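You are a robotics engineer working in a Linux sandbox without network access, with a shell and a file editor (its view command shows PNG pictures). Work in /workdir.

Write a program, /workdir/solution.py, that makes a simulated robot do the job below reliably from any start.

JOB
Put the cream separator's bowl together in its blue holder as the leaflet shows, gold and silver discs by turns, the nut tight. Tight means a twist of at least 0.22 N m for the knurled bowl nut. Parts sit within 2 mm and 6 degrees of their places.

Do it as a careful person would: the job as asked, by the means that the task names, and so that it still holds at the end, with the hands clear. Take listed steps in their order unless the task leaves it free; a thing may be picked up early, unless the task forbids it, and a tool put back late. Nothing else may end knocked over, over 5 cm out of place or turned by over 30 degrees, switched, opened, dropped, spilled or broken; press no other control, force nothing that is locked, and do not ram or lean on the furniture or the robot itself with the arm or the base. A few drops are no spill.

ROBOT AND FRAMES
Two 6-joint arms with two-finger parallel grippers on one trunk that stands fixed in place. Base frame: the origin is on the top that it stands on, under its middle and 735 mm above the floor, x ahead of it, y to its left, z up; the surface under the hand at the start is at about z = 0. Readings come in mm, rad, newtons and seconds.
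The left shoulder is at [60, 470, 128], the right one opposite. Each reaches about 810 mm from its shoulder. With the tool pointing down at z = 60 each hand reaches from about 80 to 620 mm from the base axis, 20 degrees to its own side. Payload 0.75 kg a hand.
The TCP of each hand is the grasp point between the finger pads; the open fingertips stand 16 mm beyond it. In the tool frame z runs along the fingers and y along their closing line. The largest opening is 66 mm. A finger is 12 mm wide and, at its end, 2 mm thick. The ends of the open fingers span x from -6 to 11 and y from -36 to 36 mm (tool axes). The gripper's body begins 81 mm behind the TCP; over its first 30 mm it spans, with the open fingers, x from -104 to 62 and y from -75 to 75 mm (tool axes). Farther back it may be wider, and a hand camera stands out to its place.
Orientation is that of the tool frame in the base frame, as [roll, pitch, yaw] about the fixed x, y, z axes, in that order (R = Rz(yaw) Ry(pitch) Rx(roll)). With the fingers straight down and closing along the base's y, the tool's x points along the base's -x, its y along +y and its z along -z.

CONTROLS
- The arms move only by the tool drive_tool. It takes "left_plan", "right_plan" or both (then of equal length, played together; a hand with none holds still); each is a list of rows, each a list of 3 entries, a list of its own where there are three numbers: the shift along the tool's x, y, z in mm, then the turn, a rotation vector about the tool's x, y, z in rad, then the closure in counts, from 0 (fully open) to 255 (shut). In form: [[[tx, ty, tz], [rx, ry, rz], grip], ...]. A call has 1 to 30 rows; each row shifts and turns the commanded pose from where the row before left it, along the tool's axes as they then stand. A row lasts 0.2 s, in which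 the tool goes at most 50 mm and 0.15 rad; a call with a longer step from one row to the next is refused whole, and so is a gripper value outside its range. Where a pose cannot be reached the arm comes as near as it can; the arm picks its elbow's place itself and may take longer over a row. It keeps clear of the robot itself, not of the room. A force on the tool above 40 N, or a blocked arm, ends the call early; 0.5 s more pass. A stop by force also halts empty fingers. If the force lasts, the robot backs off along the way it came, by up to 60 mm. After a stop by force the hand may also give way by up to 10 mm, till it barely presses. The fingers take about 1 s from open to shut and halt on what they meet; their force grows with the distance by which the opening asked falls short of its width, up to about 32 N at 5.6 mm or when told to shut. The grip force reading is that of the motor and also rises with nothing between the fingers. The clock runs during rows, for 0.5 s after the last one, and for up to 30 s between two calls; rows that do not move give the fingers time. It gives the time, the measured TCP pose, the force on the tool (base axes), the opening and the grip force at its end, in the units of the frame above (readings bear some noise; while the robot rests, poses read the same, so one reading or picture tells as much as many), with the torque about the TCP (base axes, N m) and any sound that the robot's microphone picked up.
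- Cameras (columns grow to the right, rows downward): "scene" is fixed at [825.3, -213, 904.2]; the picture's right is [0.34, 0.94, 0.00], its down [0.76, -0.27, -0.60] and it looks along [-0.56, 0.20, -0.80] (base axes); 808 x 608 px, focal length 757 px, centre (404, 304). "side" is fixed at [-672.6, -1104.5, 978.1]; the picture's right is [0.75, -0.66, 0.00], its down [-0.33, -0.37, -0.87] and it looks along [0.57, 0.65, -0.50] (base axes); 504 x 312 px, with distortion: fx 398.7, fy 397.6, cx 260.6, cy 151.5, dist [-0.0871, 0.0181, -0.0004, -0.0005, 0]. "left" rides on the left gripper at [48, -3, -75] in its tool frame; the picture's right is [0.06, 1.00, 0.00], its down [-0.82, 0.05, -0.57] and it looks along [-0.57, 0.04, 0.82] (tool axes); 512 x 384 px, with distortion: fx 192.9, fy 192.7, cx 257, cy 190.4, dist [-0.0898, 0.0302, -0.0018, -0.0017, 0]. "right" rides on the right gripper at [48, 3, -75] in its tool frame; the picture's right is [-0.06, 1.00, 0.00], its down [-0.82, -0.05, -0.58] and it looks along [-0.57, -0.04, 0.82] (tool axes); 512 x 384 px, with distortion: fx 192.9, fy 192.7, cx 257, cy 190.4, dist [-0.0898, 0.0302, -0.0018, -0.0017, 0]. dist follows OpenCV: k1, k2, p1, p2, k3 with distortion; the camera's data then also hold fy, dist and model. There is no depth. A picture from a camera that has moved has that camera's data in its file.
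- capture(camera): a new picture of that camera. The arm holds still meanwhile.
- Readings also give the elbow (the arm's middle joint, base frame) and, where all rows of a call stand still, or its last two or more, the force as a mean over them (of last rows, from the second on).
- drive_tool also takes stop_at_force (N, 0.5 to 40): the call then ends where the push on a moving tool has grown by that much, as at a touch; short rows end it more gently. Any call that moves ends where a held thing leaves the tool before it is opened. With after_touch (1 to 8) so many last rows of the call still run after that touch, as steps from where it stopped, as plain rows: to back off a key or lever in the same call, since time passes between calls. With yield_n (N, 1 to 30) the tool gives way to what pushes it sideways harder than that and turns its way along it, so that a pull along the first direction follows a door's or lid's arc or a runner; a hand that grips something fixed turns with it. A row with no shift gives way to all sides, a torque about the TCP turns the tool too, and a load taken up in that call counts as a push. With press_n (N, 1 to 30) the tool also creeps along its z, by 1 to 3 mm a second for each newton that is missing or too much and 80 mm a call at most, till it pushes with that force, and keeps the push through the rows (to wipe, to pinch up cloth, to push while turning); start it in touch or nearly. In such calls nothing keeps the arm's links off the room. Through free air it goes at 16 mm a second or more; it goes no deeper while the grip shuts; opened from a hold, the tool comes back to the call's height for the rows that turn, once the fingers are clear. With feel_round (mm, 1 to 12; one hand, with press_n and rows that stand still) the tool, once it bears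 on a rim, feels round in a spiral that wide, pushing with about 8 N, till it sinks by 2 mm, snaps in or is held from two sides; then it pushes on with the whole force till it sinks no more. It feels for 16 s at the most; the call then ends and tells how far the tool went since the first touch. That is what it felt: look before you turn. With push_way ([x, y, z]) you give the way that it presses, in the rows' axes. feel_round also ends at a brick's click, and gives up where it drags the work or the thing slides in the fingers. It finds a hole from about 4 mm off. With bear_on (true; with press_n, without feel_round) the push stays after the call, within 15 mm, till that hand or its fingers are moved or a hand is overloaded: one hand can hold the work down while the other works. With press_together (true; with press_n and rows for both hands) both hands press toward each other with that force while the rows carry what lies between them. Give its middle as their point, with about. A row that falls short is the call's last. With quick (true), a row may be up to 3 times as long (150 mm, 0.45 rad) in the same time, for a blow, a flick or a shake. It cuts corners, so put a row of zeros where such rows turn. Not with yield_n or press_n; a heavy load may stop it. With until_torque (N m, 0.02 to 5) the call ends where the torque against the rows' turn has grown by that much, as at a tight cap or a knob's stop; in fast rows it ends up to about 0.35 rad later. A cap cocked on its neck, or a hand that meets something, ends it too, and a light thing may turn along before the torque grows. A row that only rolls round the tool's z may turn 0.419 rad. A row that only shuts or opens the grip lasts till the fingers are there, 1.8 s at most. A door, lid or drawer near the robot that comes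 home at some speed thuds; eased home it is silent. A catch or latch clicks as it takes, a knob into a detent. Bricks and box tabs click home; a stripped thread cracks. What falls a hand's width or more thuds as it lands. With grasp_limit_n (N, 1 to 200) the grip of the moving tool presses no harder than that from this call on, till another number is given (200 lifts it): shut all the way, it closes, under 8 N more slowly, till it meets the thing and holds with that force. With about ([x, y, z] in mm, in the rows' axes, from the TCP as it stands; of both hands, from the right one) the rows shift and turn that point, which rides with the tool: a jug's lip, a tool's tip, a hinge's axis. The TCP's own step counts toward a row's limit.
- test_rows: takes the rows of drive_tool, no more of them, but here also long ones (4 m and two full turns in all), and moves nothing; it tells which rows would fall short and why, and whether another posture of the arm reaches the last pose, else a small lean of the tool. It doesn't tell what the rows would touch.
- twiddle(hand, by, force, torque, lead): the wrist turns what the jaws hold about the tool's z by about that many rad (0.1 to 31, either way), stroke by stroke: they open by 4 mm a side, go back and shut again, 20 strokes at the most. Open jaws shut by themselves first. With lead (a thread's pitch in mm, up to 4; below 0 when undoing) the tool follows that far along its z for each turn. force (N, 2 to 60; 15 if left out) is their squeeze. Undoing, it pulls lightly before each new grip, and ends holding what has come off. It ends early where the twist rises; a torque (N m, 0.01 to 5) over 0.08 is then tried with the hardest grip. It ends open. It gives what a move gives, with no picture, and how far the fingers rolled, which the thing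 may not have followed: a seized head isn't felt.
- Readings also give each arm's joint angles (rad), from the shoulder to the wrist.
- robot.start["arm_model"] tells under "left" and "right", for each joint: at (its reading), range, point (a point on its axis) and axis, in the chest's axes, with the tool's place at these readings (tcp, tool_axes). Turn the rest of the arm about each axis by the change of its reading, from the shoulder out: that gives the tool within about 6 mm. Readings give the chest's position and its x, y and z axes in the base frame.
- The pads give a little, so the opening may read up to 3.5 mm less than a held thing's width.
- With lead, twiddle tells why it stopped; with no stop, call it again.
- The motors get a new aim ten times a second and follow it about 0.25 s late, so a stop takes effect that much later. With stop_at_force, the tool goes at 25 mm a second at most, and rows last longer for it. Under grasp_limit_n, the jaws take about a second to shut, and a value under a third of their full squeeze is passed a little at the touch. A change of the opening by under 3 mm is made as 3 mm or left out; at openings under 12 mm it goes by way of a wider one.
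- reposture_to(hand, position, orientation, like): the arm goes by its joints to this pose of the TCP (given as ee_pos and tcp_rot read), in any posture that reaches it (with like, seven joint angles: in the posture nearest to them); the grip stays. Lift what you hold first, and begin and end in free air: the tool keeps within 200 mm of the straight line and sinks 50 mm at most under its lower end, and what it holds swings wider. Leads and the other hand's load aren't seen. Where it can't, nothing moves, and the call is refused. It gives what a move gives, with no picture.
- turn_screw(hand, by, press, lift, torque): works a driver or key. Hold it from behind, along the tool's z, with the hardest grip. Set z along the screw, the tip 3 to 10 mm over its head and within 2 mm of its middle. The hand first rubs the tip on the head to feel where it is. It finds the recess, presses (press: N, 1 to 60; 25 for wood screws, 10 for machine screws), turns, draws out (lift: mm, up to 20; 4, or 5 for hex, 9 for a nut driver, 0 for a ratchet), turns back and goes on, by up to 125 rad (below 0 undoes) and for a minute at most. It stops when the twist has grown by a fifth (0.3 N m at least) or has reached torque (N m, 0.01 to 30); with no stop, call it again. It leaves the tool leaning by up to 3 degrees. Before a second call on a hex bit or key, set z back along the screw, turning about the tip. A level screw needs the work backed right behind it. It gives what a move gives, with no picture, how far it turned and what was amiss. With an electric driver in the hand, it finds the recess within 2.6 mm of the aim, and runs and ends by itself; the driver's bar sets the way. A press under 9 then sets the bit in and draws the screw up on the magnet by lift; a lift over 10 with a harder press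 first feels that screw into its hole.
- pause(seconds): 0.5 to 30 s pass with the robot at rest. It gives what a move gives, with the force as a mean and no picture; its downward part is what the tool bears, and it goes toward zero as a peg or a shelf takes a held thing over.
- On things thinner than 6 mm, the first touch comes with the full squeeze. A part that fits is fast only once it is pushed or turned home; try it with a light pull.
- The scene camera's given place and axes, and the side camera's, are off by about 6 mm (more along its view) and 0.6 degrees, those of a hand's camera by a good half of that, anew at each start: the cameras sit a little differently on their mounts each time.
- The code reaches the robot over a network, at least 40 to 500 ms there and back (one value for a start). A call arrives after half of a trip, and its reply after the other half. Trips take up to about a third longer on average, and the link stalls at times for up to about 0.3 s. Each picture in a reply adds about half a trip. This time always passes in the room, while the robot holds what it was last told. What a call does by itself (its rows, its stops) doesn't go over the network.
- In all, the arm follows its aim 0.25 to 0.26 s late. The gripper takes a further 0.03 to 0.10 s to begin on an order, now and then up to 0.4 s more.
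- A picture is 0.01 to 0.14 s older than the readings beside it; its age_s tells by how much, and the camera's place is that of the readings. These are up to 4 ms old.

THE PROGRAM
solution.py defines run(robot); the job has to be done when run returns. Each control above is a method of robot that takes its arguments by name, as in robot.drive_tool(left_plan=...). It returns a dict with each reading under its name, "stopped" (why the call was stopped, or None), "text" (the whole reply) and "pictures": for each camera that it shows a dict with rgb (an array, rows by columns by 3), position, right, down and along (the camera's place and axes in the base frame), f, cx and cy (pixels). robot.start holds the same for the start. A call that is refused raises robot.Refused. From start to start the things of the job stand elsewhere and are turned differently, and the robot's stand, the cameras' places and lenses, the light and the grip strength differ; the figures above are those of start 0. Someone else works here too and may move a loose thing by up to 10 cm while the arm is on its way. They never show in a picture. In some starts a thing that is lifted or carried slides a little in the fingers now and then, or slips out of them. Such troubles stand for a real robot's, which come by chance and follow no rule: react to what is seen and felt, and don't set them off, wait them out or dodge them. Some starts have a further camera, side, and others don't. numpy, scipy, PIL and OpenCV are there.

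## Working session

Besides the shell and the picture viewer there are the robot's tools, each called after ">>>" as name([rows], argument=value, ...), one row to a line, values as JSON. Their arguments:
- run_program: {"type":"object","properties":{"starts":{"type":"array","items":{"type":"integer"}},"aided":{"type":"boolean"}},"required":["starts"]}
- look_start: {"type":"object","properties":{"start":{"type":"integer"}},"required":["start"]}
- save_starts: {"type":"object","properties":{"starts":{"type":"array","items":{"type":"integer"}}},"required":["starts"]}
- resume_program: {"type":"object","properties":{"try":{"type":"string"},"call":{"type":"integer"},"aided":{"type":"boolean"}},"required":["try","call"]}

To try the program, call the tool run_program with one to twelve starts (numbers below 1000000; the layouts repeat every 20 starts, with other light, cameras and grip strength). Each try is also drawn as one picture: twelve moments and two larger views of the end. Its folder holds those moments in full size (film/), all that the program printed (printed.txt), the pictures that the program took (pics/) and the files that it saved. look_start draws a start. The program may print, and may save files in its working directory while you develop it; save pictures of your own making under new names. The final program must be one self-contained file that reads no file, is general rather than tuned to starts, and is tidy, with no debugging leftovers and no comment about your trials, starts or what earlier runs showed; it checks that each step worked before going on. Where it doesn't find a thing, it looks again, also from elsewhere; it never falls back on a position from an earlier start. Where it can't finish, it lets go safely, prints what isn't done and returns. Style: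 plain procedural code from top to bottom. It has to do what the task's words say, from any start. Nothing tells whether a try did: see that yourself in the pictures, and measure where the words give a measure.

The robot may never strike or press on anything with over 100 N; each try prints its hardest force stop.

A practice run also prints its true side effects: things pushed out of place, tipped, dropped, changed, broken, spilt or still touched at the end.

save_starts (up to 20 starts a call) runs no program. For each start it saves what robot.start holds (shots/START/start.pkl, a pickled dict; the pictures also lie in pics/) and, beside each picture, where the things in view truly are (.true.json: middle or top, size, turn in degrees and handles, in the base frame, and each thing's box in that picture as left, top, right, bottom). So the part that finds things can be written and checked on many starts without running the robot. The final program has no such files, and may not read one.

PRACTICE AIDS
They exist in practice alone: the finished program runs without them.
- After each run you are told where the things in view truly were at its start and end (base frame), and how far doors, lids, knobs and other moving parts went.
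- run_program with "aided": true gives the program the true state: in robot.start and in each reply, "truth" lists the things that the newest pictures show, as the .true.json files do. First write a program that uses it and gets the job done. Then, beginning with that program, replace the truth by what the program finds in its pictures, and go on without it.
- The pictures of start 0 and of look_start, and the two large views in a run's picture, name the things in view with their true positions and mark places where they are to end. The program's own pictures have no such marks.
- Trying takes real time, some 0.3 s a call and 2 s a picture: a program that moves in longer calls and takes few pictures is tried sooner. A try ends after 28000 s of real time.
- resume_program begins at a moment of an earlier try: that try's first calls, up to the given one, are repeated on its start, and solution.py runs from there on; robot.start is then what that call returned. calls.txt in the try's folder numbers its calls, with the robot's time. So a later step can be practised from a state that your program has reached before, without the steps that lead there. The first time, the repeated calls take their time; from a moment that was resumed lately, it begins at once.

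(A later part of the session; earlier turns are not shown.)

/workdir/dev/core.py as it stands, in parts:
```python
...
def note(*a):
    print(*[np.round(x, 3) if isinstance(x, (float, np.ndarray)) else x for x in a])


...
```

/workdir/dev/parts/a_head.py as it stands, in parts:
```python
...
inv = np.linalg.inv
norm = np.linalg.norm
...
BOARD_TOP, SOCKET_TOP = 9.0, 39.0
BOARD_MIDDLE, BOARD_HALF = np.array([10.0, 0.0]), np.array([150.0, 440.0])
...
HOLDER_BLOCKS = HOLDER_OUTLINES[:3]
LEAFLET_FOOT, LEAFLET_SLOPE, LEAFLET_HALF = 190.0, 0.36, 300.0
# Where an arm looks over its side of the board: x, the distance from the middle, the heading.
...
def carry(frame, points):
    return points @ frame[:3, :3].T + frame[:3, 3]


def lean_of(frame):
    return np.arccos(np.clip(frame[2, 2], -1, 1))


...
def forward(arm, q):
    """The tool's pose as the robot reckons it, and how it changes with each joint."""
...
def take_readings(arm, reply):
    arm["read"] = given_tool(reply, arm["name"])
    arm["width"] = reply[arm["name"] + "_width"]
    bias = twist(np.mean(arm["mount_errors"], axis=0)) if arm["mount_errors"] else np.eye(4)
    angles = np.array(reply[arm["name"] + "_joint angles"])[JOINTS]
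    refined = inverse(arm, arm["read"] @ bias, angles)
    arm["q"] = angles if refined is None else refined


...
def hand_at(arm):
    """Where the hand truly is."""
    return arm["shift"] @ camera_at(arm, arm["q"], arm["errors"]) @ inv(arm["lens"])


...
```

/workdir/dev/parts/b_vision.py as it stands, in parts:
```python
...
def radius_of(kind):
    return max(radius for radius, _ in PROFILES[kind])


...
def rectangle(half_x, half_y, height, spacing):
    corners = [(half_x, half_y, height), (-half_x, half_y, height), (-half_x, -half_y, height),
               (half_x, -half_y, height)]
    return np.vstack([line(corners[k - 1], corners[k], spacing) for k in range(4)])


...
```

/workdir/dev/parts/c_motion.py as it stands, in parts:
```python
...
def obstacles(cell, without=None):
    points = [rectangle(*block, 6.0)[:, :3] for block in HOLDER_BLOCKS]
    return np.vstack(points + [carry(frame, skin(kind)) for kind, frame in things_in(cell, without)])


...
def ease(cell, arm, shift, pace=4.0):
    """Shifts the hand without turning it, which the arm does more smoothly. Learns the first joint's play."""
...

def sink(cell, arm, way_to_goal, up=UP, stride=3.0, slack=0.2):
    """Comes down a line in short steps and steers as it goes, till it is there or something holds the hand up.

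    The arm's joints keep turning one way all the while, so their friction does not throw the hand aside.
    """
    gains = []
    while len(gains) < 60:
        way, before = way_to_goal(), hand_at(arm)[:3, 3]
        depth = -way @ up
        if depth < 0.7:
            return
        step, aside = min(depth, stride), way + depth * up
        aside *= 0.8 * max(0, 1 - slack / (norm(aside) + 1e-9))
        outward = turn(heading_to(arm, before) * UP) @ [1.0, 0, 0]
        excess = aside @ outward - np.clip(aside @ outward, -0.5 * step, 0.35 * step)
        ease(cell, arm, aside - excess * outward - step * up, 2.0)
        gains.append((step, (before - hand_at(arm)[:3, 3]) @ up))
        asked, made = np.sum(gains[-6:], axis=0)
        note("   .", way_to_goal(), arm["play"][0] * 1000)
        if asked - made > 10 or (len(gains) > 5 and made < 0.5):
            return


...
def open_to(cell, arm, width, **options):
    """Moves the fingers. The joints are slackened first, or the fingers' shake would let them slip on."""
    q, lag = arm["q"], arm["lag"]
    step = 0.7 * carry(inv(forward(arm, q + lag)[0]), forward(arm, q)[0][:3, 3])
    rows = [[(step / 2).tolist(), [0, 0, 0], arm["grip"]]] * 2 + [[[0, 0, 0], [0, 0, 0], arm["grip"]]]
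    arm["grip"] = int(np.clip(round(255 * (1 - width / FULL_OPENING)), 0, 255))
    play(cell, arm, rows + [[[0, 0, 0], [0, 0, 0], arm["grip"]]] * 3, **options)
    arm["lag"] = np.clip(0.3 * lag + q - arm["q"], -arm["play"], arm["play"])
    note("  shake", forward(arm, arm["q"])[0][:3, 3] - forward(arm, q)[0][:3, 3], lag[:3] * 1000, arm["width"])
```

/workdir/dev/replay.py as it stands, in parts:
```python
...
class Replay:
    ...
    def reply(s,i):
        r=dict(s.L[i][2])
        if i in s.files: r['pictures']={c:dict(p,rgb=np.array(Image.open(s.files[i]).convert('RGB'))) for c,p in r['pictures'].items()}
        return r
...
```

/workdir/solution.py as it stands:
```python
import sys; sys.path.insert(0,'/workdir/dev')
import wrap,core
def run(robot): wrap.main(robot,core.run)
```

```bash
cd /workdir; cat dev/parts/e_find.py dev/parts/f_grip.py
```

```text
# ---------------------------------------------------------------- finding parts

def fit_part(pics, kind, guess, things, shift, lean, reaches=(4, 3, 2, 2, 1.5, 1.5)):
    """Fits a part that is expected within about this shift and lean of the guess."""
    middle = pose(carry(guess, height_of(kind) / 2 * UP))
    spread = np.r_[np.ones(3) * shift, np.ones(3) * lean]

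    def placed(u):
        return middle @ twist(u * spread) @ inv(middle) @ guess

    def edges_seen(frame, eye):
        return unhidden(part_edges(kind, frame, eye), frame, eye, things)

    u, _, support, count = fit(pics, edges_seen, placed, np.zeros(6), reaches)
    return placed(u), support if count > 30 else 0.0


def colour_of(pics, kind, frame, things):
    """How red and how yellow a part's upper face is, against the grey of the board."""
    (r0, z0), (r1, z1) = (PROFILES[kind][k] for k in FACES[kind])
    face = np.vstack([circle(r0 + t * (r1 - r0), z0 + t * (z1 - z0)) for t in (0.35, 0.65)])
    board = np.c_[grid(span(140, 20), span(430, 20)) + BOARD_MIDDLE, np.full(15 * 43, BOARD_TOP)]
    tints = []
    for pic in pics:
        eye, logs = pic["pose"][:3, 3], []
        for points in (carry(frame, unhidden(face, frame, eye, things + [(kind, frame)])[:, :3]), board):
            pixels, _, clear = in_picture(pic, carry(inv(pic["pose"]), points), UP)
            if clear.sum() > 8:
                logs.append(np.log(sample(pic["rgb"], pixels[clear]) + 10.0))
        if len(logs) == 2:
            tints.append(np.median(-np.diff(logs[0]), axis=0) - np.median(-np.diff(logs[1]), axis=0))
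    if not tints:
        return None
    red, yellow = np.median(tints, axis=0)
    return red, yellow


def name_of(pics, kind, frame, things):
    """What a part of this shape is called, by its colour; None if no part has that colour."""
    colour = colour_of(pics, kind, frame, things)
    if colour is None:
        return None
    red, yellow = colour
    shade = "blue" if red < -0.2 else "red" if red > 0.25 + yellow / 2 else "gold" if yellow > 0.3 else "silver"
    return NAMES.get((kind, shade))


def in_the_open(places, things):
    """Which places lie on or beside the board, but not in the holder or in one of the things."""
    free = np.all(np.abs(places[:, :2] - BOARD_MIDDLE) < BOARD_HALF + 130, axis=1)
    free &= np.any(np.abs(places[:, :2]) > HOLDER_BLOCKS[-1][:2], axis=1)
    free &= (places[:, 0] < LEAFLET_FOOT - 15) | (np.abs(places[:, 1]) > LEAFLET_HALF - 50)
    for kind, frame in things:
        free &= norm(places[:, :2] - frame[:2, 3], axis=1) > radius_of(kind)
    return free


def likely_places(pic, kind, marks, things):
    """Where one picture may show these circles of an upright part: the match and the part's place."""
    edges = np.vstack([circle(*PROFILES[kind][k])[::2] for k in marks])
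    pixels, top = 2 * np.argwhere(pic["clear"][::2, ::2])[:, ::-1], edges[:, 2].max()
    places = np.vstack([on_plane(pic, pixels, height + top) - top * UP
                        for height in STANDING_HEIGHTS.get(kind, (BOARD_TOP,))])
    places = places[in_the_open(places, things) & (norm(places - pic["pose"][:3, 3], axis=1) < 440)]
    if not len(places):
        return []
    totals, counts = scan(pic, edges, shifted(np.eye(4), places), 1.0)
    scores, best = totals / np.maximum(counts, 0.8 * len(edges)), []
    while len(best) < (9 if kind == "disc" else 4) and scores.max() > 0.3:
        best.append((scores.max(), places[scores.argmax()], top))
        scores[norm(places[:, :2] - best[-1][1][:2], axis=1) < 20] = -1
    return best


def best_views(pics, point):
    showing = [pic for pic in pics if in_picture(pic, carry(inv(pic["pose"]), point[None]), UP)[2][0]]
    return sorted(showing, key=lambda pic: norm(pic["pose"][:3, 3] - point))[:3]


def likely_lean(pics, kind, place, pivot):
    """The pose of a part that stands here and may lean about a point at this height on its axis."""
    middle = pose(place + pivot * UP)
    leans = grid(span(0.36, 0.06), span(0.36, 0.06), [0.0])
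    leans = np.array([middle @ pose(np.zeros(3), turn(lean)) @ pose(-pivot * UP) for lean in leans])
    frames = np.vstack([pose(drop * UP) @ leans for drop in (0, -4, -9)])
    scores = sum(scan(pic, part_edges(kind, pose(place), pic["pose"][:3, 3]), frames, 1.5)[0] for pic in pics)
    return frames[np.argmax(scores)]


def search(pics, kind, things):
    """The parts of this shape that the pictures show besides the things, the clearest first."""
    places = [found for pic in pics for marks in MARKS[kind] for found in likely_places(pic, kind, marks, things)]
    tried, fits = [], []
    for _, place, pivot in sorted(places, key=lambda found: -found[0]):
        views = best_views(pics, place + pivot * UP)
        if views and all(norm(place + pivot * UP - other) > 4 for other in tried):
            tried.append(place + pivot * UP)
            guesses = [pose(place), likely_lean(views, kind, place, pivot)]
            frame, support = max((fit_part(views, kind, guess, things, 5.0, 0.06) for guess in guesses),
                                 key=lambda result: result[1])
            name = name_of(views, kind, frame, things)
            support -= 0.12 / len(views) + 0.2 * lean_of(frame)
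            if name and support > 0.5 and lean_of(frame) < 0.45 and -6 < frame[2, 3] < 35:
                fits.append({"name": name, "kind": kind, "frame": frame, "support": support, "seated": False})
    parts = []
    for part in sorted(fits, key=lambda part: -part["support"]):
        if all(norm(part["frame"][:2, 3] - other["frame"][:2, 3]) > 35 for other in parts):
            parts.append(part)
    return parts


def take_stock(cell, pics, kind):
    """Adds what the pictures show of this shape to the list of parts, up to the number that the bowl has."""
    missing = [name for name, _ in STEPS if KINDS[name] == kind]
    for part in cell["parts"]:
        if part["name"] in missing:
            missing.remove(part["name"])
    for part in search(pics, kind, things_in(cell)) if missing else []:
        if part["name"] in missing:
            missing.remove(part["name"])
            cell["parts"].append(part)


def upright(frame):
    return pose(frame[:3, 3], turn_between(frame[:3, 2], UP) @ frame[:3, :3])


def plainest(fits):
    """The first of these fits that is about as good as the best."""
    best = max(support for _, support in fits)
    return next(result for result in fits if result[1] > best - 0.04)


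def measure(cell, part, pics, shift):
    """Measures a standing part anew. Gives False if it is not there."""
    kind, things = part["kind"], things_in(cell, part)
    reaches = (8, 6, 4, 3, 2, 1.5, 1.5) if shift > 2 else (3, 2, 1.5, 1.5)
    loose = fit_part(pics, kind, part["frame"], things, shift, 0.08, reaches)
    fits = [fit_part(pics, kind, upright(start), things, shift, 0.001, reaches) for start in (part["frame"], loose[0])]
    frame, support = plainest(fits + [loose])
    part["support"] = support
    if support < 0.55:
        return False
    part["frame"] = frame
    return True


# ---------------------------------------------------------------- keeping track of parts

def other_arm(cell, arm):
    return next(other for other in cell["arms"] if other is not arm)


def loose_parts(cell, name):
    return [part for part in cell["parts"] if part["name"] == name and not part["seated"]]


def forget(cell, part, why):
    """Notes that a part has gone from where it was, and gives the trouble to be raised."""
    cell["parts"] = [other for other in cell["parts"] if other is not part]
    cell["lost"].append(part)
    return Trouble(f"the {part['name']} {why}")


def look_round(cell, place):
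    """Pictures of the surroundings of a place, from several sides."""
    arm = min(cell["arms"], key=lambda arm: norm(shoulder_of(arm)[:2] - place[:2]))
    rest(cell, other_arm(cell, arm))
    pics = []
    for roll, back in [(0.0, 90), (0.8, 30), (0.0, -30), (-0.8, 30)]:
        heading = heading_to(arm, place) + roll
        x, y, _ = place - turn(heading * UP) @ [back, 0, 0]
        travel(cell, arm, within_reach(arm, pose([np.clip(x, -150, 130), y, 200], hand_axes(heading, 0.0))))
        pics.append(look(cell, arm))
    return pics


def seek(cell, name):
    """The nearest loose part of this name. Looks for parts that have gone, and farther afield if need be."""
    while cell["lost"]:
        part = cell["lost"].pop()
        take_stock(cell, look_round(cell, part["frame"][:3, 3]), part["kind"])
    for places in SURVEYS:
        for arm in cell["arms"]:
            if not loose_parts(cell, name):
                rest(cell, other_arm(cell, arm))
                take_stock(cell, survey(cell, arm, places), KINDS[name])
    if not loose_parts(cell, name):
        raise Trouble(f"no {name} was found")
    return min(loose_parts(cell, name), key=lambda part: norm(part["frame"][:2, 3]))


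# ---------------------------------------------------------------- choosing a grip

def grip_pose(kind, frame, heading, tilt):
    height, _, pad_x, pad_z, _ = GRIPS[kind]
    if frame[2, 3] < BOARD_TOP + 5:
        height = max(height, FINGERTIP - pad_z - 1)
    axes = turn_between(UP, frame[:3, 2]) @ hand_axes(heading, tilt)
    return pose(carry(frame, height * UP) - axes @ [pad_x, 0, pad_z], axes)


def hover_height(kind):
    return max(45.0, height_of(kind) - GRIPS[kind][0] + 30)


def strain(arm, hands):
    """A cost for how nearly these poses stretch the arm out; infinite if one is out of reach."""
    postures = [posture_for(arm, hand) for hand in hands]
    if any(q is None for q in postures):
        return np.inf
    return max(3 * max(0, 1.0 - q[2]) ** 2 + 3 * max(0, 0.5 - abs(q[4])) for q in postures)


def seat_strain(arm, kind, tilt):
    top = pose((SOCKET_TOP - FOOT_HEIGHT + ENTRIES[kind][0] + (15 if kind == "nut" else 40)) * UP)
    rolls = (-0.8, 0.8) if kind == "spindle" else (0.0,)
    return strain(arm, [grip_pose(kind, top, heading_to(arm, np.zeros(3)) + roll, tilt) for roll in rolls])


def best_grip(cell, part, frame, choices):
    """The best way to take a part at this frame, from choices of (cost, arm, tilt): arm, heading and tilt."""
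    kind, points = part["kind"], obstacles(cell, part)
    on_rails = kind == "ring" and frame[2, 3] > BOARD_TOP + 5
    headings = [np.pi / 2, -np.pi / 2] if on_rails else np.arange(-16, 16) * np.pi / 16
    ways = [(cost + 0.1 * abs(wrapped(heading - heading_to(arm, frame[:3, 3]))), arm, heading, tilt)
            for cost, arm, tilt in choices if cost < np.inf for heading in headings]
    least, best = np.inf, None
    for cost, arm, heading, tilt in sorted(ways, key=lambda way: way[0]):
        if cost < least:
            hand = grip_pose(kind, frame, heading, tilt)
            hands = [pose(share * hover_height(kind) * frame[:3, 2]) @ hand for share in (0, 0.5, 1)]
            cost += strain(arm, hands[::2])
        if cost < least:
            room = min(room_for(hand, FULL_OPENING, points) for hand in hands)
            cost += 0.1 * max(0, 12 - room) if room > 2 else np.inf
        if cost < least:
            least, best = cost, (arm, heading, tilt)
    return best


def plan_grip(cell, part, frame):
    """A grip with which the same arm can also set the part on."""
    tilts = [0.0] if part["kind"] == "nut" else np.arange(0, 0.65, 0.08)
    return best_grip(cell, part, frame, [(tilt + seat_strain(arm, part["kind"], tilt), arm, tilt)
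                                         for arm in cell["arms"] for tilt in tilts])


# ---------------------------------------------------------------- taking parts

def fit_in_hand(pic, hand, part, width, things):
    """Fits the held part, which may have slid or swung between the pads. The ring is squashed by them."""
    kind = part["kind"]
    squash = np.diag([1, (width + PAD_GIVE) / (2 * radius_of(kind)) if kind == "ring" else 1, 1, 1])
    guess = hand @ part["in hand"] @ squash
    fits = [fit_part([pic], kind, guess, things, 0.4, 0.008, (3, 2, 1.5, 1.5)),
            fit_part([pic], kind, guess, things, 3.0, 0.1, (8, 6, 4, 3, 2, 1.5, 1.5))]
    if plainest(fits)[1] < 0.7:
        pads = hand @ pose([GRIPS[kind][2], 0, GRIPS[kind][3]])
        for swing in span(1.2, 0.2):
            swung = pads @ pose(np.zeros(3), turn([0, swing, 0])) @ inv(pads) @ guess
            frames = shifted(swung, grid(span(10, 1.5), [0.0], span(18, 1.5)) @ hand[:3, :3].T)
            totals, _ = scan(pic, part_edges(kind, swung, pic["pose"][:3, 3]), frames, 1.5)
            frame, support = fit_part([pic], kind, frames[totals.argmax()], things, 2.0, 0.1)
            fits.append((frame, support - 0.08))
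    frame, support = plainest(fits)
    return frame @ inv(squash), support


def check_hold(cell, arm):
    """Looks, and measures how the held part sits in the hand."""
    part, pic = arm["held"], look(cell, arm)
    hand = pic["pose"] @ inv(arm["lens"])
    frame, support = fit_in_hand(pic, hand, part, arm["width"], things_in(cell, part))
    change = twist_of(inv(hand) @ frame @ inv(part["in hand"]))
    if support < 0.75 or norm(change[:3]) > 1: note("hold", part["name"], support, change, arm["width"])
    if support > 0.5:
        part["frame"], part["in hand"] = frame, inv(hand) @ frame


def pick_up(cell, part, arm, heading, tilt):
    kind = part["kind"]
    height, _, _, _, squeeze = GRIPS[kind]

    def over(distance):
        return pose(distance * part["frame"][:3, 2]) @ grip_pose(kind, part["frame"], heading, tilt)

    rest(cell, other_arm(cell, arm))
    travel(cell, arm, over(hover_height(kind)))
    pics = [look(cell, arm)]
    if not measure(cell, part, pics, 5.0):
        raise forget(cell, part, "is not where it was")
    move(cell, arm, over(hover_height(kind) - 22), 8.0)
    pics.append(look(cell, arm))
    if not measure(cell, part, pics, 1.5):
        raise forget(cell, part, "is not where it was")
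    note("pick", part["name"], arm["name"], heading, tilt, part["frame"][:3, 3], lean_of(part["frame"]))
    sink(cell, arm, lambda: over(0)[:3, 3] - hand_at(arm)[:3, 3], part["frame"][:3, 2], 4.0)
    if norm(over(0)[:3, 3] - hand_at(arm)[:3, 3]) > 5:
        raise forget(cell, part, "could not be reached")
    note("  at", over(0)[:3, 3] - hand_at(arm)[:3, 3])
    open_to(cell, arm, 0.0, grasp_limit_n=squeeze)
    facing = turn_between(UP, part["frame"][:3, 2]) @ turn(heading * UP)
    in_hand = inv(hand_at(arm)) @ pose(part["frame"][:3, 3], facing)
    part["in hand"] = pose([0, -carry(in_hand, height * UP)[1], 0]) @ in_hand
    arm["held"] = part
    move(cell, arm, pose(25 * part["frame"][:3, 2]) @ hand_at(arm), 5.0)
    check_hold(cell, arm)


def hand_for(part, frame, heading, pitch=1e-6):
    """The hand's pose that holds the part at this frame, turned about its axis by steps of pitch to the heading."""
    swing = wrapped(heading - heading_of(frame @ inv(part["in hand"])))
    return frame @ pose(np.zeros(3), turn((swing - wrapped(swing, pitch)) * UP)) @ inv(part["in hand"])


def way_to(arm, frame):
    """How far the mouth of the held part's bore is from where this frame has it."""
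    mouth = MOUTHS.get(arm["held"]["kind"], 0.0) * UP
    return carry(frame, mouth) - carry(hand_at(arm) @ arm["held"]["in hand"], mouth)


def let_go(cell, arm):
    part = arm["held"]
    part["frame"] = hand_at(arm) @ part["in hand"]
    arm["held"] = None
    open_to(cell, arm, FULL_OPENING)
    move(cell, arm, raised(hand_at(arm), 25), 6.0)


def free_spots(cell, arm):
    """Where the held part can be stood on the board, with the hand's pose there; first between the arms."""
    part, points = arm["held"], obstacles(cell, arm["held"])
    middle = np.array([-115, (shoulder_of(arm)[1] + shoulder_of(other_arm(cell, arm))[1]) / 2, BOARD_TOP])
    radius = radius_of(part["kind"])
    for spot in sorted(middle + grid(np.arange(0, 230, 15.0), span(360, 20), [0.0]), key=lambda s: norm(s - middle)):
        on_board = np.all(np.abs(spot[:2] - BOARD_MIDDLE) < BOARD_HALF - radius - 5)
        beside_holder = np.any(np.abs(spot[:2]) > HOLDER_BLOCKS[0][:2])
        if on_board and beside_holder and norm(points[:, :2] - spot[:2], axis=1).min() > radius + 18:
            for roll in (0, 0.5, -0.5, 1, -1, 1.5, -1.5):
                hand = hand_for(part, pose(spot), heading_to(arm, spot) + roll)
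                hands = [raised(hand, height) for height in (0, 30, 60)]
                if min(room_for(one, FULL_OPENING, points) for one in hands) > 8 and strain(arm, hands) < np.inf:
                    yield spot, hand
                    break


def put_down(cell, arm):
    """Stands the held part on a free spot of the board, if it can where it can be taken up to be set on."""
    part = arm["held"]
    for spot, hand in free_spots(cell, arm):
        if plan_grip(cell, part, pose(spot)):
            travel(cell, arm, raised(hand, 30))
            check_hold(cell, arm)
            sink(cell, arm, lambda: way_to(arm, pose(spot)), UP, 4.0, 2.0)
            let_go(cell, arm)
            return
    raise Trouble(f"there is no room to put the {part['name']} down")


def fetch(cell, name):
    """Takes a part up, and gives the arm that holds it. A part that this arm cannot reach is passed to it."""
    for _ in range(3):
        part = seek(cell, name)
        grip = plan_grip(cell, part, part["frame"])
        if grip:
            pick_up(cell, part, *grip)
            return grip[0]
        choices = [(tilt, arm, tilt) for arm in cell["arms"] for tilt in np.arange(0, 0.65, 0.08)]
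        grip = best_grip(cell, part, part["frame"], choices)
        if not grip:
            break
        pick_up(cell, part, *grip)
        put_down(cell, grip[0])
    raise forget(cell, part, "is out of reach")
```

```bash
cd /workdir; cat dev/parts/g_fit.py dev/parts/z_dev.py dev/wrap.py dev/o.sh dev/res.py
```

```text
# ---------------------------------------------------------------- the spindle's square foot

def foot_edges(frame, eye):
    corners = FOOT_HALF * np.array([[1, 1, 0], [-1, 1, 0], [-1, -1, 0], [1, -1, 0]])
    outlines = [(FOOT_HALF - FOOT_CHAMFER, 0.0), (FOOT_HALF, FOOT_CHAMFER), (FOOT_HALF, FOOT_HEIGHT)]
    edges = np.vstack([line(corner + FOOT_CHAMFER * UP, corner + FOOT_HEIGHT * UP, 1.0) for corner in corners]
                      + [rectangle(half, half, height, 1.5) for half, height in outlines])
    points, eye = edges[:, :3] - (FOOT_CHAMFER + 0.05) * UP, carry(inv(frame), eye) - FOOT_CHAMFER * UP
    return edges[~block_hides((FOOT_HALF, FOOT_HALF, FOOT_HEIGHT), points, eye)]


def show_part(cell, arm, roll):
    """Holds the part up, its underside leaning toward the other hand, and gives that hand's picture of it."""
    part, other = arm["held"], other_arm(cell, arm)
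    place = np.array([-70, (shoulder_of(arm)[1] + shoulder_of(other)[1]) / 2, 205])
    heading = heading_to(other, place)
    frame = pose(place, turn(turn(heading * UP) @ [0, 0.55, 0]))
    travel(cell, arm, within_reach(arm, hand_for(part, frame, heading_to(arm, place) + roll)))
    check_hold(cell, arm)
    axes = hand_axes(heading, 0.68)
    eye = part["frame"][:3, 3] - turn(heading * UP) @ [145, 0, 25]
    travel(cell, other, pose(eye - axes @ other["lens"][:3, 3], axes))
    pic = look(cell, other)
    move(cell, other, pose(turn(heading * UP) @ [-70, 0, 0]) @ hand_at(other))
    return pic


def foot_turn(pic, guess):
    """How the spindle's foot is turned in this picture, and how well the picture bears that out."""
    frame, _ = fit_part([pic], "spindle", guess, [], 3.0, 0.01, (8, 6, 4, 3, 2, 1.5, 1.5))
    turns, spread = span(np.pi / 4, 0.02), np.array([0.8, 0.8, 0.8, 0.005, 0.005, 0.1])
    frames = [frame @ pose(np.zeros(3), turn(angle * UP)) for angle in turns]
    best = np.argmax([scan(pic, foot_edges(one, pic["pose"][:3, 3]), one[None], 0.5)[0][0] for one in frames])
    u, _, support, _ = fit([pic], foot_edges, lambda v: frames[best] @ twist(v * spread), np.zeros(6), (3, 2, 1.5, 1))
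    return turns[best] + u[5] * spread[5], support


def find_foot(cell, arm):
    """Finds how the held spindle's square foot is turned, from two views that agree."""
    part, found = arm["held"], []
    for roll in (-0.3, 0.3, 0.0, 0.6, -0.6):
        angle, support = foot_turn(show_part(cell, arm, roll), part["frame"])
        note("foot", angle, support)
        if support > 0.4:
            miss = min([wrapped(other - angle, np.pi / 2) for other in found], key=abs, default=np.inf)
            if abs(miss) < 0.06:
                part["in hand"] = part["in hand"] @ pose(np.zeros(3), turn((angle + miss / 2) * UP))
                return
            found.append(angle)
    raise Trouble("the spindle's foot could not be made out")


# ---------------------------------------------------------------- setting parts on

def lower(cell, arm, height, stride, slack):
    """Lowers the held part along the bowl's axis, and gives the height that it has come to."""
    goal = raised(cell["axis"], height)
    sink(cell, arm, lambda: way_to(arm, goal), UP, stride, slack)
    note("  down", height, way_to(arm, goal), lean_of(hand_at(arm) @ arm["held"]["in hand"]))
    return height - way_to(arm, goal)[2]


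def line_up(cell, arm, roll, pitch=1e-6):
    """Brings the held part upright onto the bowl's axis, to just over the place where it meets its fit."""
    part, axis = arm["held"], cell["axis"]
    near, entry = ENTRIES[part["kind"]]
    heading = heading_to(arm, axis[:3, 3]) + roll
    rest(cell, other_arm(cell, arm))
    travel(cell, arm, within_reach(arm, hand_for(part, raised(axis, near + 40), heading, pitch)))
    check_hold(cell, arm)
    move(cell, arm, hand_for(part, raised(axis, near + 20), heading, pitch), 6.0)
    check_hold(cell, arm)
    lower(cell, arm, entry + 9, 6.0, 0.3)
    check_hold(cell, arm)
    if lean_of(part["frame"]) > (0.12 if part["kind"] == "ring" else 0.05):
        raise Trouble(f"the {part['name']} has slid in the fingers")
    lower(cell, arm, entry + 1, 2.0, 0.2)


def set_on(cell, arm, seat):
    """Lowers the held part to its seat. The ring is let go where the fingertips come near the flange."""
    part = arm["held"]
    kind, entry = part["kind"], ENTRIES[part["kind"]][1]
    if kind == "spindle":
        find_foot(cell, arm)
    line_up(cell, arm, 0.0, np.pi / 2 if kind == "spindle" else 1e-6)
    lowest = seat + (4.0 if kind == "ring" else 0.5)
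    if lower(cell, arm, max(lowest, entry - 8), 3.0, 0.5) > entry - 3:
        raise Trouble(f"the {part['name']} did not go on")
    lower(cell, arm, lowest, 5.0, 0.8)


def sits_at(cell, part, pics, height):
    """Whether the pictures show this part, by shape and colour, upright on the axis at this height."""
    place = raised(cell["axis"], height)
    part["frame"] = place
    found = measure(cell, part, pics, 3.0)
    miss = carry(part["frame"], GRIPS[part["kind"]][0] * UP) - carry(place, GRIPS[part["kind"]][0] * UP)
    name = name_of(pics, part["kind"], part["frame"], things_in(cell, part))
    note("sits", found, name, miss, lean_of(part["frame"]), part.get("support"))
    return found and name == part["name"] and norm(miss[:2]) < 3 and abs(miss[2]) < 2 and lean_of(part["frame"]) < 0.07


def find_on_axis(cell, part, pics, lowest):
    """Looks for a part that has stuck on its way down."""
    kind, pivot = part["kind"], pose(MOUTHS.get(part["kind"], 0.0) * UP)
    leans = [pivot @ pose(np.zeros(3), turn(lean)) @ inv(pivot) for lean in grid(span(0.4, 0.08), span(0.4, 0.08), [0])]
    tries = []
    for height in np.arange(lowest, ENTRIES[kind][0] + 12, 2.5):
        place = raised(cell["axis"], height)
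        scans = [scan(pic, part_edges(kind, place, pic["pose"][:3, 3]), place @ leans, 1.5) for pic in pics]
        totals, counts = np.sum(scans, axis=0)
        scores = totals / (counts + 20)
        tries.append((scores.max(), place @ leans[scores.argmax()]))
    for _, frame in sorted(tries, key=lambda one: -one[0])[:4]:
        part["frame"] = frame
        if measure(cell, part, pics, 3.0) and name_of(pics, kind, part["frame"], things_in(cell, part)) == part["name"]:
            return True
    return False


def check_seat(cell, arm, part, height):
    """Sees that a part sits where it belongs, from more sides if the first picture leaves a doubt."""
    if not sits_at(cell, part, [look(cell, arm)], height):
        pics = study_holder(cell, arm, max(0, height + height_of(part["kind"]) - 70))
        if not sits_at(cell, part, pics, height):
            if find_on_axis(cell, part, pics, height):
                raise Trouble(f"the {part['name']} is not on its seat")
            raise forget(cell, part, "is not on the bowl")
    if part["kind"] == "spindle":
        cell["axis"] = pose(np.r_[part["frame"][:2, 3] / 2, cell["axis"][2, 3]])
    part["frame"], part["seated"] = raised(cell["axis"], height), True
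    truth(cell)


# ---------------------------------------------------------------- the nut

def roll(cell, arm, angle, step, **options):
    """Turns the hand about its fingers, clockwise from above. Gives the last reply."""
    count = int(np.ceil(angle / step))
    return play(cell, arm, [[[0, 0, 0], [0, 0, angle / count], arm["grip"]]] * count, **options)


def start_nut(cell, arm):
    """Sets the held nut on the spindle's tip and turns it onto the thread."""
    if abs(arm["held"]["in hand"][2, 2]) < np.cos(0.07) or norm(carry(arm["held"]["in hand"], 11 * UP)[:2]) > 3.5:
        put_down(cell, arm)
        raise Trouble("the nut sat askew in the fingers")
    line_up(cell, arm, STROKE / 2)
    if lower(cell, arm, THREAD_START - 5, 2.0, 0.5) > THREAD_START + 3:
        raise Trouble("the nut did not go on")
    roll(cell, arm, STROKE, 0.18, until_torque=SNUG_TWIST)


def grip_nut(cell, arm, nut, seat):
    """Winds the wrist back and takes hold of the nut on its thread. Gives the wrist's own friction."""
    place = raised(cell["axis"], seat)
    goal = grip_pose("nut", place, heading_to(arm, place[:3, 3]) + STROKE / 2, 0.0)
    move(cell, arm, raised(goal, 18), 8.0)
    friction = np.mean([roll(cell, arm, 0.06, 0.03)[arm["name"] + "_moment"][2] for _ in range(2)])
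    if not measure(cell, nut, [look(cell, arm)], 3.0) or norm(nut["frame"][:2, 3] - place[:2, 3]) > 4:
        raise Trouble("the nut was not seen on its thread")
    goal[:2, 3] = (goal[:2, 3] + nut["frame"][:2, 3]) / 2 + NUT_OFFSET * turn(heading_of(goal) * UP)[:2, 0]
    sink(cell, arm, lambda: goal[:3, 3] - hand_at(arm)[:3, 3], UP, 4.0)
    open_to(cell, arm, 0.0, grasp_limit_n=200)
    note("nut", nut["frame"][:3, 3] - place[:3, 3], goal[:3, 3] - hand_at(arm)[:3, 3], arm["width"], friction)
    if abs(arm["width"] - GRIPS["nut"][1]) > 3:
        raise Trouble("the fingers missed the nut")
    return friction


def pull_tight(cell, arm, friction):
    """Turns the snug nut on in small steps, and gives the twist that it has taken."""
    twists, width = [0.0], arm["width"]
    while len(twists) < 16:
        twists.append(roll(cell, arm, 0.06, 0.03)[arm["name"] + "_moment"][2] - friction)
        slipping = twists[-1] < max(twists) - 0.15 or abs(arm["width"] - width) > 1
        if slipping or np.mean(twists[-2:]) > AIMED_TWIST:
            break
    note("twists", np.array(twists), cell["robot"].log[-1][2][arm["name"] + "_finger_force"])
    return np.convolve(twists, [0.5, 0.5]).max()


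def tighten(cell, nut, seat):
    """Runs the nut down stroke by stroke and pulls it tight."""
    arm = min(cell["arms"], key=lambda arm: seat_strain(arm, "nut", 0.0))
    snug = False
    for _ in range(20):
        try:
            friction, twist_taken = grip_nut(cell, arm, nut, seat), 0.0
            down = abs(nut["frame"][2, 3] - cell["axis"][2, 3] - seat) < 2
            if snug and down:
                twist_taken, snug = pull_tight(cell, arm, friction), False
            else:
                snug = bool(roll(cell, arm, STROKE - 0.12, 0.18, until_torque=SNUG_TWIST)["stopped"])
        except Trouble as trouble:
            print(f"Trying again: {trouble}.")
            twist_taken = 0.0
        open_to(cell, arm, FULL_OPENING)
        if twist_taken > TIGHT_TWIST + 0.05:
            move(cell, arm, raised(hand_at(arm), 25), 6.0)
            check_seat(cell, arm, nut, seat)
            return twist_taken
    raise Trouble("the nut did not come tight")


# ---------------------------------------------------------------- the job

def add_part(cell, name, seat):
    """One step of the leaflet, tried again where something goes amiss. Gives the part."""
    for _ in range(6):
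        try:
            arm = next((arm for arm in cell["arms"] if arm["held"]), None) or fetch(cell, name)
            part = arm["held"]
            if name == "nut":
                start_nut(cell, arm)
            else:
                set_on(cell, arm, seat)
            let_go(cell, arm)
            check_seat(cell, arm, part, THREAD_START - 1.5 if name == "nut" else seat)
            return part
        except Trouble as trouble:
            print(f"Trying again: {trouble}.")
        for arm in cell["arms"]:
            if arm["grip"] and not arm["held"]:
                open_to(cell, arm, FULL_OPENING)
    raise Trouble(f"the {name} could not be set on")


def get_ready(cell):
    """Calibrates both arms and finds the parts."""
    for arm in cell["arms"]:
        get_bearings(cell, arm)
    sides = []
    for arm in cell["arms"]:
        rest(cell, other_arm(cell, arm))
        pics = study_holder(cell, arm, 0.0) + survey(cell, arm, SURVEYS[0])
        sides.append([dict(pic, pose=camera_at(arm, pic["q"], arm["errors"])) for pic in pics])
    for kind in MARKS:
        for pics in sides if "disc" in kind else sides[::-1]:
            take_stock(cell, pics, kind)
    note([(p['name'],p['frame'][:3,3].round().tolist(),round(float(p['support']),2)) for p in cell['parts'] if p['support']<.8], len(cell["parts"]))


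def stand_clear(cell):
    """Puts down whatever a hand still holds, and takes both hands away."""
    for arm in sorted(cell["arms"], key=lambda arm: norm(hand_at(arm)[:2, 3])):
        try:
            if arm["held"]:
                put_down(cell, arm)
            if arm["grip"]:
                open_to(cell, arm, FULL_OPENING)
            if arm["sights"]:
                rest(cell, arm)
        except (Trouble, cell["robot"].Refused) as trouble:
            print(f"The {arm['name']} hand is not clear: {trouble}.")


def run(robot):
    cell = {"robot": robot, "arms": [make_arm(robot.start, name) for name in ("left", "right")],
            "axis": pose((SOCKET_TOP - FOOT_HEIGHT) * UP), "parts": [], "lost": []}
    to_do = [f"set the {name} on" for name, _ in STEPS] + ["tighten the nut"]
    try:
        get_ready(cell)
        for name, seat in STEPS:
            checkpoint(cell, name)
            part = add_part(cell, name, seat)
            to_do.pop(0)
        checkpoint(cell, "tighten")
        print(f"The bowl is together, and its nut has taken {tighten(cell, part, seat):.2f} N m.")
    except (Trouble, robot.Refused) as trouble:
        print(f"Stopped: {trouble}. Not done: {', '.join(to_do)}.")
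    stand_clear(cell)


def note(*a):
    print(*[np.round(x, 3) if isinstance(x, (float, np.ndarray)) else x for x in a])


def keep(name, what):
    import pickle
    pickle.dump(what, open(name + ".pkl", "wb"))


def truth(cell):
    robot=cell['robot']
    if not robot.log[0][2].get('truth'): return
    H=cell.setdefault('H',np.array(([t['centre'] for t in robot.log[0][2]['truth'] if 'holder' in t['name']] or [[0,0,0]])[0])*[1,1,0])
    T=[l[2]['truth'] for l in robot.log if l[2].get('truth')][-1]
    T=sorted([t for t in T if 'separ' not in t['name'] and norm((np.array(t['centre'])-H)[:2])<60],key=lambda t:t['foot_top_z'][0])
    print('   TRUE #%d'%(len(robot.log)-1),' '.join('%s(%d,%d) %d-%d t%d'%(t['name'].split()[-2][:3]+t['name'].split()[-1][:3],*(np.array(t['centre'])-H)[:2],*t['foot_top_z'],t['tilt']) for t in T))


def checkpoint(cell, name):
    n=len(cell['robot'].log)-1;k=cell['k']=cell.get('k',-1)+1
    keep('cell%d'%k,({a:b for a,b in cell.items() if a!='robot'},n));print('=====',k,name,'#',n)
"""Development wrapper: records every call, silences stdout."""
import sys,pickle,time,traceback,copy
sys.path.insert(0,'/workdir/dev')
import numpy as np
np.set_printoptions(precision=2,suppress=True,linewidth=200)
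def strip(r):
    r=dict(r)
    if r.get('pictures'): r['pictures']={c:{k:v for k,v in p.items() if k!='rgb'} for c,p in r['pictures'].items()}
    return r
class Rec:
    def __init__(s,robot): s._r=robot;s.start=robot.start;s.Refused=robot.Refused;s.log=[('start',{},strip(robot.start))]
    def __getattr__(s,name):
        f=getattr(s._r,name)
        def call(**kw):
            try: r=f(**kw)
            except s.Refused as e: s.log.append((name,kw,{'refused':str(e)}));print('REFUSED',e);raise
            s.log.append((name,kw,strip(r)))
            if r.get('stopped'):print('#%d STOPPED'%(len(s.log)-1),r['stopped'])
            if name!='capture':
                for line in r['text'].split('\n'):
                    if 'sound' in line.lower() or 'heard' in line.lower():print('#%d'%(len(s.log)-1),line)
            return r
        return call
def main(robot,body):
    out=sys.stdout;sys.stdout=open('out.txt','w',buffering=1);rec=Rec(robot);t=time.process_time();msg=None
    try: msg=body(rec)
    except Exception: traceback.print_exc(file=sys.stdout);msg='EXC '+traceback.format_exc().split('\n')[-2]
    pickle.dump(rec.log,open('log.pkl','wb'));sys.stdout.close();sys.stdout=out
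    print(msg,'calls',len(rec.log),'cpu %.0f'%(time.process_time()-t))
#!/bin/sh
# compact view of out.txt: sink steps joined on one line
python3 - "$@" <<'P'
import sys,re
L=open('/workdir/runs/%s/out.txt'%sys.argv[1]).read().split('\n');steps=len(sys.argv)>2 and sys.argv[2]=='s';buf=[]
for l in L:
    l=re.sub(r' +',' ',l).replace('[ ','[').replace(' ]',']');l=re.sub(r'(\.\d\d)\d+',r'\1',l)
    if l.startswith(' . '):
        v=[float(x) for x in re.findall(r'-?[\d.]+',l[3:])];buf.append('%.1f,%.1f,%.0f'%tuple(v[:3]));continue
    if buf and steps: print('    ',' '.join(buf))
    buf=[]
    print(l[:400])
P
"""python3 dev/res.py RUN K : writes solution.py that resumes RUN before step K; prints the call number"""
import sys,pickle
run,k=sys.argv[1],int(sys.argv[2])
sys.path.insert(0,'/workdir/dev')
cell,n=pickle.load(open(f'/workdir/runs/{run}/cell{k}.pkl','rb'))
n+=cell.get('n0',0)
open('/workdir/solution.py','w').write(f'''import sys; sys.path.insert(0,'/workdir/dev')
import wrap,pickle
from core import *
def body(robot):
    cell,n=pickle.load(open('/workdir/runs/{run}/cell{k}.pkl','rb'));cell['robot']=robot;cell['k']={k}-1;cell['n0']={n}
    for j,p in enumerate([p for p in cell['parts'] if p['seated']]):
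        if p['kind']!='nut': p['frame']=raised(cell['axis'],min([s for m,s in STEPS if m==p['name']],key=lambda s:abs(s+28-p['frame'][2,3])))
    part=[p for p in cell['parts'] if p['name']=='nut'];part=part and part[0];seat=STEPS[-1][1]
    try:
        for name,seat in STEPS[{k}:{sys.argv[3] if len(sys.argv)>3 else 99}]:
            checkpoint(cell,name);part=add_part(cell,name,seat)
        if {len(sys.argv)<=3}: checkpoint(cell,'tighten');print('TIGHT',tighten(cell,part,seat))
    except Trouble as t: print('Stopped',t)
    stand_clear(cell)
def run(robot): wrap.main(robot,body)
''')
print(run,n)
```

```bash
cd /workdir && cp -r dev/parts /tmp/parts_023 && python3 - <<'P'
import re
def sub(f,a,b):
    p='dev/parts/'+f;s=open(p).read();assert s.count(a)==1,(f,a,s.count(a));open(p,'w').write(s.replace(a,b))
# 1 fixtures
sub('a_head.py','''LEAFLET_FOOT, LEAFLET_SLOPE''','''# The board's pegs, rails and nests: middle, half size and top.
FIXTURES = [(-50, -310, 4, 4, 17), (80, -275, 36, 15, 19), (80, -170, 16.5, 16.5, 17)]
FIXTURES += [(x, y, 11, 11, 37) for x in (-85, 5, 95) for y in (170, 255, 340)]
LEAFLET_FOOT, LEAFLET_SLOPE''')
sub('c_motion.py','''    points = [rectangle(*block, 6.0)[:, :3] for block in HOLDER_BLOCKS]
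''','''    """Points on all that stands on the board, leaving out one part and the fixture that it stands on."""
    points = [rectangle(*block, 6.0)[:, :3] for block in HOLDER_BLOCKS]
    for x, y, half_x, half_y, top in FIXTURES:
        if without is None or without["frame"][2, 3] > 30 or norm(without["frame"][:2, 3] - [x, y]) > 12:
            points.append(rectangle(half_x, half_y, top, 6.0)[:, :3] + [x, y, 0])
''')
# 2 search
sub('e_find.py','''def search(pics, kind, things):''','''def can_stand(kind, frame, things):
    """Whether a part can be at this pose: not sunk into what it stands on, and not inside another thing."""
    floor = BOARD_TOP if np.all(np.abs(frame[:2, 3] - BOARD_MIDDLE) < BOARD_HALF - 10) else 0.0
    apart = all(norm(frame[:2, 3] - place[:2, 3]) > radius_of(other) + 0.6 * radius_of(kind) for other, place in things)
    return apart and lean_of(frame) < 0.45 and floor - 4 < frame[2, 3] < 35


def search(pics, kind, things):''')
sub('e_find.py','''support > 0.5 and lean_of(frame) < 0.45 and -6 < frame[2, 3] < 35:''','''support > 0.5 and can_stand(kind, frame, things):''')
# 3 sink
sub('a_head.py','''    arm["width"] = reply[arm["name"] + "_width"]
''','''    arm["width"], arm["push"] = reply[arm["name"] + "_width"], reply[arm["name"] + "_ft_force"][2]
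''')
sub('c_motion.py','''def sink(cell, arm''','''def drop_if_stuck(arm, shift):
    """How far a shift lowers the hand if the shoulder, having to turn back for it, stays where it is."""
    jacobian = forward(arm, arm["q"])[1]
    change = np.linalg.lstsq(jacobian, np.r_[shift, 0, 0, 0], rcond=None)[0]
    change[1] *= change[1] * arm["lag"][1] > 0
    return -jacobian[2] @ change


def sink(cell, arm''')
sub('c_motion.py','''    gains = []
''','''    gains, least_push = [], arm["push"]
''')
sub('c_motion.py','''        ease(cell, arm, aside - excess * outward - step * up, 2.0)
        gains.append((step, (before - hand_at(arm)[:3, 3]) @ up))
        asked, made = np.sum(gains[-6:], axis=0)
        note("   .", way_to_goal(), arm["play"][0] * 1000)
        if asked - made > 10 or (len(gains) > 5 and made < 0.5):
            return
''','''        shift = aside - excess * outward - step * up
        share = max(0.5, min(1, min(depth + 0.7, 1.5 * stride) / max(drop_if_stuck(arm, shift), 1e-6)))
        ease(cell, arm, share * shift, 2.0)
        gains.append((share * step, (before - hand_at(arm)[:3, 3]) @ up))
        asked, made = np.sum(gains[-6:], axis=0)
        least_push = min(least_push, arm["push"])
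        bears = arm["push"] > least_push + 10 and gains[-1][1] < 0.4 * gains[-1][0]
        note("   .", way_to_goal(), arm["push"] - least_push, share)
        if bears or asked - made > 10 or (len(gains) > 5 and made < 0.5):
            return
''')
# 4 open_to
sub('c_motion.py','''    q, lag = arm["q"], arm["lag"]
    step = 0.7 * carry(inv(forward(arm, q + lag)[0]), forward(arm, q)[0][:3, 3])
''','''    q, lag = arm["q"], arm["lag"]
    change = -0.7 * np.r_[lag[:3], 0, -lag[1] - lag[2], 0]
    step = carry(inv(forward(arm, q + lag)[0]), forward(arm, q + lag + change)[0][:3, 3])
''')
sub('c_motion.py','''np.clip(0.3 * lag + q - arm["q"], -arm''','''np.clip(lag + change + q - arm["q"], -arm''')
P
grep -n "shake" runs/023*/out.txt 2>/dev/null | head -3; ls runs | tail -15; ls runs/023* | head -30; cat dev/replay.py dev/pv.py dev/an2.py /tmp/c.py
```

```text
runs/023_start3/out.txt:16:  shake [-0.7 -0.2 -0.8] [5.28 0.54 8.73] 11.3
runs/023_start3/out.txt:34:  shake [-0.4 -0.2  0.7] [-5.01  0.92 10.72] 65.8
runs/023_start3/out.txt:46:  shake [-0.59 -0.3   0.6 ] [ 4.48  5.91 13.14] 29.0
018_start0
019_start0
020_start0
021_start0
022_start0
023_start1
023_start10
023_start13
023_start19
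023_start2
023_start3
023_start4
023_start5
023_start6
023_start7
runs/023_start1:
out.txt
pics
printed.txt
solution.py

runs/023_start10:
out.txt
pics
printed.txt
solution.py

runs/023_start13:
calls.txt
film
film.png
log.pkl
out.txt
pics
printed.txt
solution.py

runs/023_start19:
out.txt
pics
printed.txt
solution.py

runs/023_start2:
out.txt
"""A robot that replays a logged try (valid while the calls are the same)."""
import sys,pickle,glob; sys.path.insert(0,'/workdir/dev')
import numpy as np
from PIL import Image
class End(BaseException): pass
class Replay:
    class Refused(Exception): pass
    def __init__(s,run,at=0,until=10**9):
        s.L=pickle.load(open(f'/workdir/runs/{run}/log.pkl','rb'));s.i=at;s.until=until;d=f'/workdir/runs/{run}/pics/'
        files=sorted((f for f in glob.glob(d+'*.png') if '/000_' not in f),key=lambda f:int(f.split('/')[-1].split('_')[0]))
        caps=[i for i,l in enumerate(s.L) if l[0]=='capture'];s.files=dict(zip(caps,files[len(files)-len(caps):]))
        s.start=s.L[0][2];s.log=s.L[:at+1]
        for c,p in (s.start.get('pictures') or {}).items():
            try: p['rgb']=np.array(Image.open(d+f'000_{c}.png').convert('RGB'))
            except FileNotFoundError: pass
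    def reply(s,i):
        r=dict(s.L[i][2])
        if i in s.files: r['pictures']={c:dict(p,rgb=np.array(Image.open(s.files[i]).convert('RGB'))) for c,p in r['pictures'].items()}
        return r
    def __getattr__(s,name):
        def call(**kw):
            s.i+=1
            if s.i>=len(s.L) or s.i>s.until or s.L[s.i][0]!=name: raise End(s.i,name)
            s.log.append(s.L[s.i]);return s.reply(s.i)
        return call
def cell_at(run,k):
    cell,n=pickle.load(open(f'/workdir/runs/{run}/cell{k}.pkl','rb'));cell['robot']=Replay(run,n);return cell
import sys,pickle; sys.path.insert(0,'/workdir/dev')
from core import *
from PIL import Image
np.set_printoptions(precision=2,suppress=True,linewidth=200)
NAMES={'spindle':'bowl spindle','ring':'sealing ring','distributor':'milk distributor','hood':'bowl hood','nut':'knurled bowl nut','top disc':'necked top disc'}
def show(ims,cols=2,out='/workdir/dev/v.png'):
    h=max(i.shape[0] for i in ims);w=max(i.shape[1] for i in ims);rows=(len(ims)+cols-1)//cols
    W=np.zeros((rows*h,cols*w,3),np.uint8)
    for k,i in enumerate(ims): W[(k//cols)*h:(k//cols)*h+i.shape[0],(k%cols)*w:(k%cols)*w+i.shape[1]]=i
    Image.fromarray(W).save(out)
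def side_view(pic,base,half=40,z0=-5,z1=115,res=5,lines=True):
    # image on the vertical plane through the axis, facing the camera
    eye=pic['pose'][:3,3];d=eye-base;d[2]=0;d/=norm(d);r=np.cross(UP,d)
    u=np.arange(-half,half,1/res);z=np.arange(z1,z0,-1/res)
    P=base+u[None,:,None]*r+z[:,None,None]*UP
    uv=project(pic,carry(inv(pic['pose']),P)).astype(np.float32)
    im=cv2.remap(pic['rgb'],uv[...,0],uv[...,1],cv2.INTER_CUBIC)
    if lines:
        for zz in range(0,int(z1),10):
            for uu in range(-40,41,10): cv2.circle(im,(int((uu+half)*res),int((z1-zz)*res)),1,(255,0,0),-1)
    return im
def crop(pic,centre,size,n=400,edges=None,cols=None):
    c=carry(inv(pic['pose']),np.array(centre,float));px=project(pic,c);h=size*pic['f']/norm(c)*(norm(c)/c[2])**.7
    s=n/(2*h);M=np.array([[s,0,n/2-s*px[0]],[0,s,n/2-s*px[1]]])
    im=cv2.warpAffine(pic['rgb'],M,(n,n),flags=cv2.INTER_CUBIC)
    if edges is not None:
        for k,e in enumerate(edges):
            p,_,ok=in_picture(pic,*np.hsplit(carry_edges(inv(pic['pose']),e),2))
            for q in p[ok]: cv2.circle(im,tuple(np.round(M@np.r_[q,1]).astype(int)),1,[(255,0,0),(0,255,0),(0,255,255),(255,0,255)][k%4],-1)
    return im
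def base_of(st,H,kind):
    t=[t for t in st['truth'] if t['name']==NAMES[kind]][0]
    return np.r_[t['centre'][:2],t['foot_top_z'][0]]-H
import sys,pickle; sys.path.insert(0,'/workdir/dev')
from core import *
np.set_printoptions(precision=1,suppress=True,linewidth=200)
def trace(run,name):
    L=pickle.load(open(f'/workdir/runs/{run}/log.pkl','rb'))
    arm=make_arm(L[0][2],name);cmd=forward(arm,arm['q'])[0];qa=arm['q'].copy();out=[]
    for i,(m,k,r) in enumerate(L):
        if m=='drive_tool' and name+'_plan' in k and 'refused' not in r:
            q0=arm['q'].copy();qa0=qa.copy();rot=0;c0=cmd[:3,3].copy();p0=arm['read'][:3,3].copy()
            for t,w,g in k[name+'_plan']:
                cmd=cmd@pose(t,turn(w));rot+=norm(w);q=inverse(arm,cmd,qa);qa=qa if q is None else q
            take_readings(arm,r)
            if r['stopped']: qa=arm['q'].copy();cmd=forward(arm,qa)[0]
            out.append((i,'S' if r['stopped'] else 'R' if rot else 't',qa-qa0,arm['q']-q0,qa-arm['q'],arm['q'].copy(),r['time_s'],r[name+'_ft_force'],cmd[:3,3]-c0,arm['read'][:3,3]-p0))
    return arm,out
if __name__=='__main__':
    arm,out=trace(sys.argv[1],sys.argv[2])
    f=lambda v:','.join('%.0f'%x for x in v)
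    for i,rot,da,dq,lag,q,t,F,dc,dp in out:
        if int(sys.argv[3])<=i<=int(sys.argv[4]): print(i,rot,'ask',f(dc),'got',f(dp),'| dA',f(1000*da[[0,1,2,4]]),'dq',f(1000*dq[[0,1,2,4]]),'lag',f(1000*lag[[0,1,2,4]]),'q2 %.2f'%q[2],'F',f(F))
import sys,os; sys.path.insert(0,'/workdir/dev');os.chdir('/tmp')
from replay import *
from pv import *
import core
core.note=lambda *a:None
def pics_of(run,k,n):
    cell=cell_at(run,k);r=cell['robot'];out=[]
    for i in sorted(r.files):
        if i>r.i and len(out)<n:
            rep=r.reply(i);name=list(rep['pictures'])[0];arm=[a for a in cell['arms'] if a['name']==name][0]
            j=i-1
            while name+'_width' not in r.L[j][2]: j-=1
            take_readings(arm,r.L[j][2]);pic=view_of(arm,rep['pictures'][name]);take_bearing(cell,arm,pic);out.append(pic)
    return out
if __name__=='__main__':
    def at(p,*e): return carry_edges(pose(np.r_[p,0]),np.vstack(e))
    a=pics_of('023_start6',13,1)[0];b=pics_of('023_start6',11,1)[0];c=pics_of('023_start6',2,1)[0];d=pics_of('023_start6',1,3)[2]
    show([crop(a,[-50,-310,12],22,380,[at([-50,-310],circle(5.5,9),circle(5.5,15))]),
      crop(b,[5,340,22],35,380,[at([5,340],circle(15,9),circle(15,26)),at([5,340],circle(9.5,36))]),
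      crop(d,[80,-275,14],60,380,[at([80,-275],rectangle(40,15,19,2),rectangle(40,9,19,2))]),
      crop(d,[80,-170,14],35,380,[at([80,-170],rectangle(16,16,19,2),rectangle(16,16,9,2))])],4)
```

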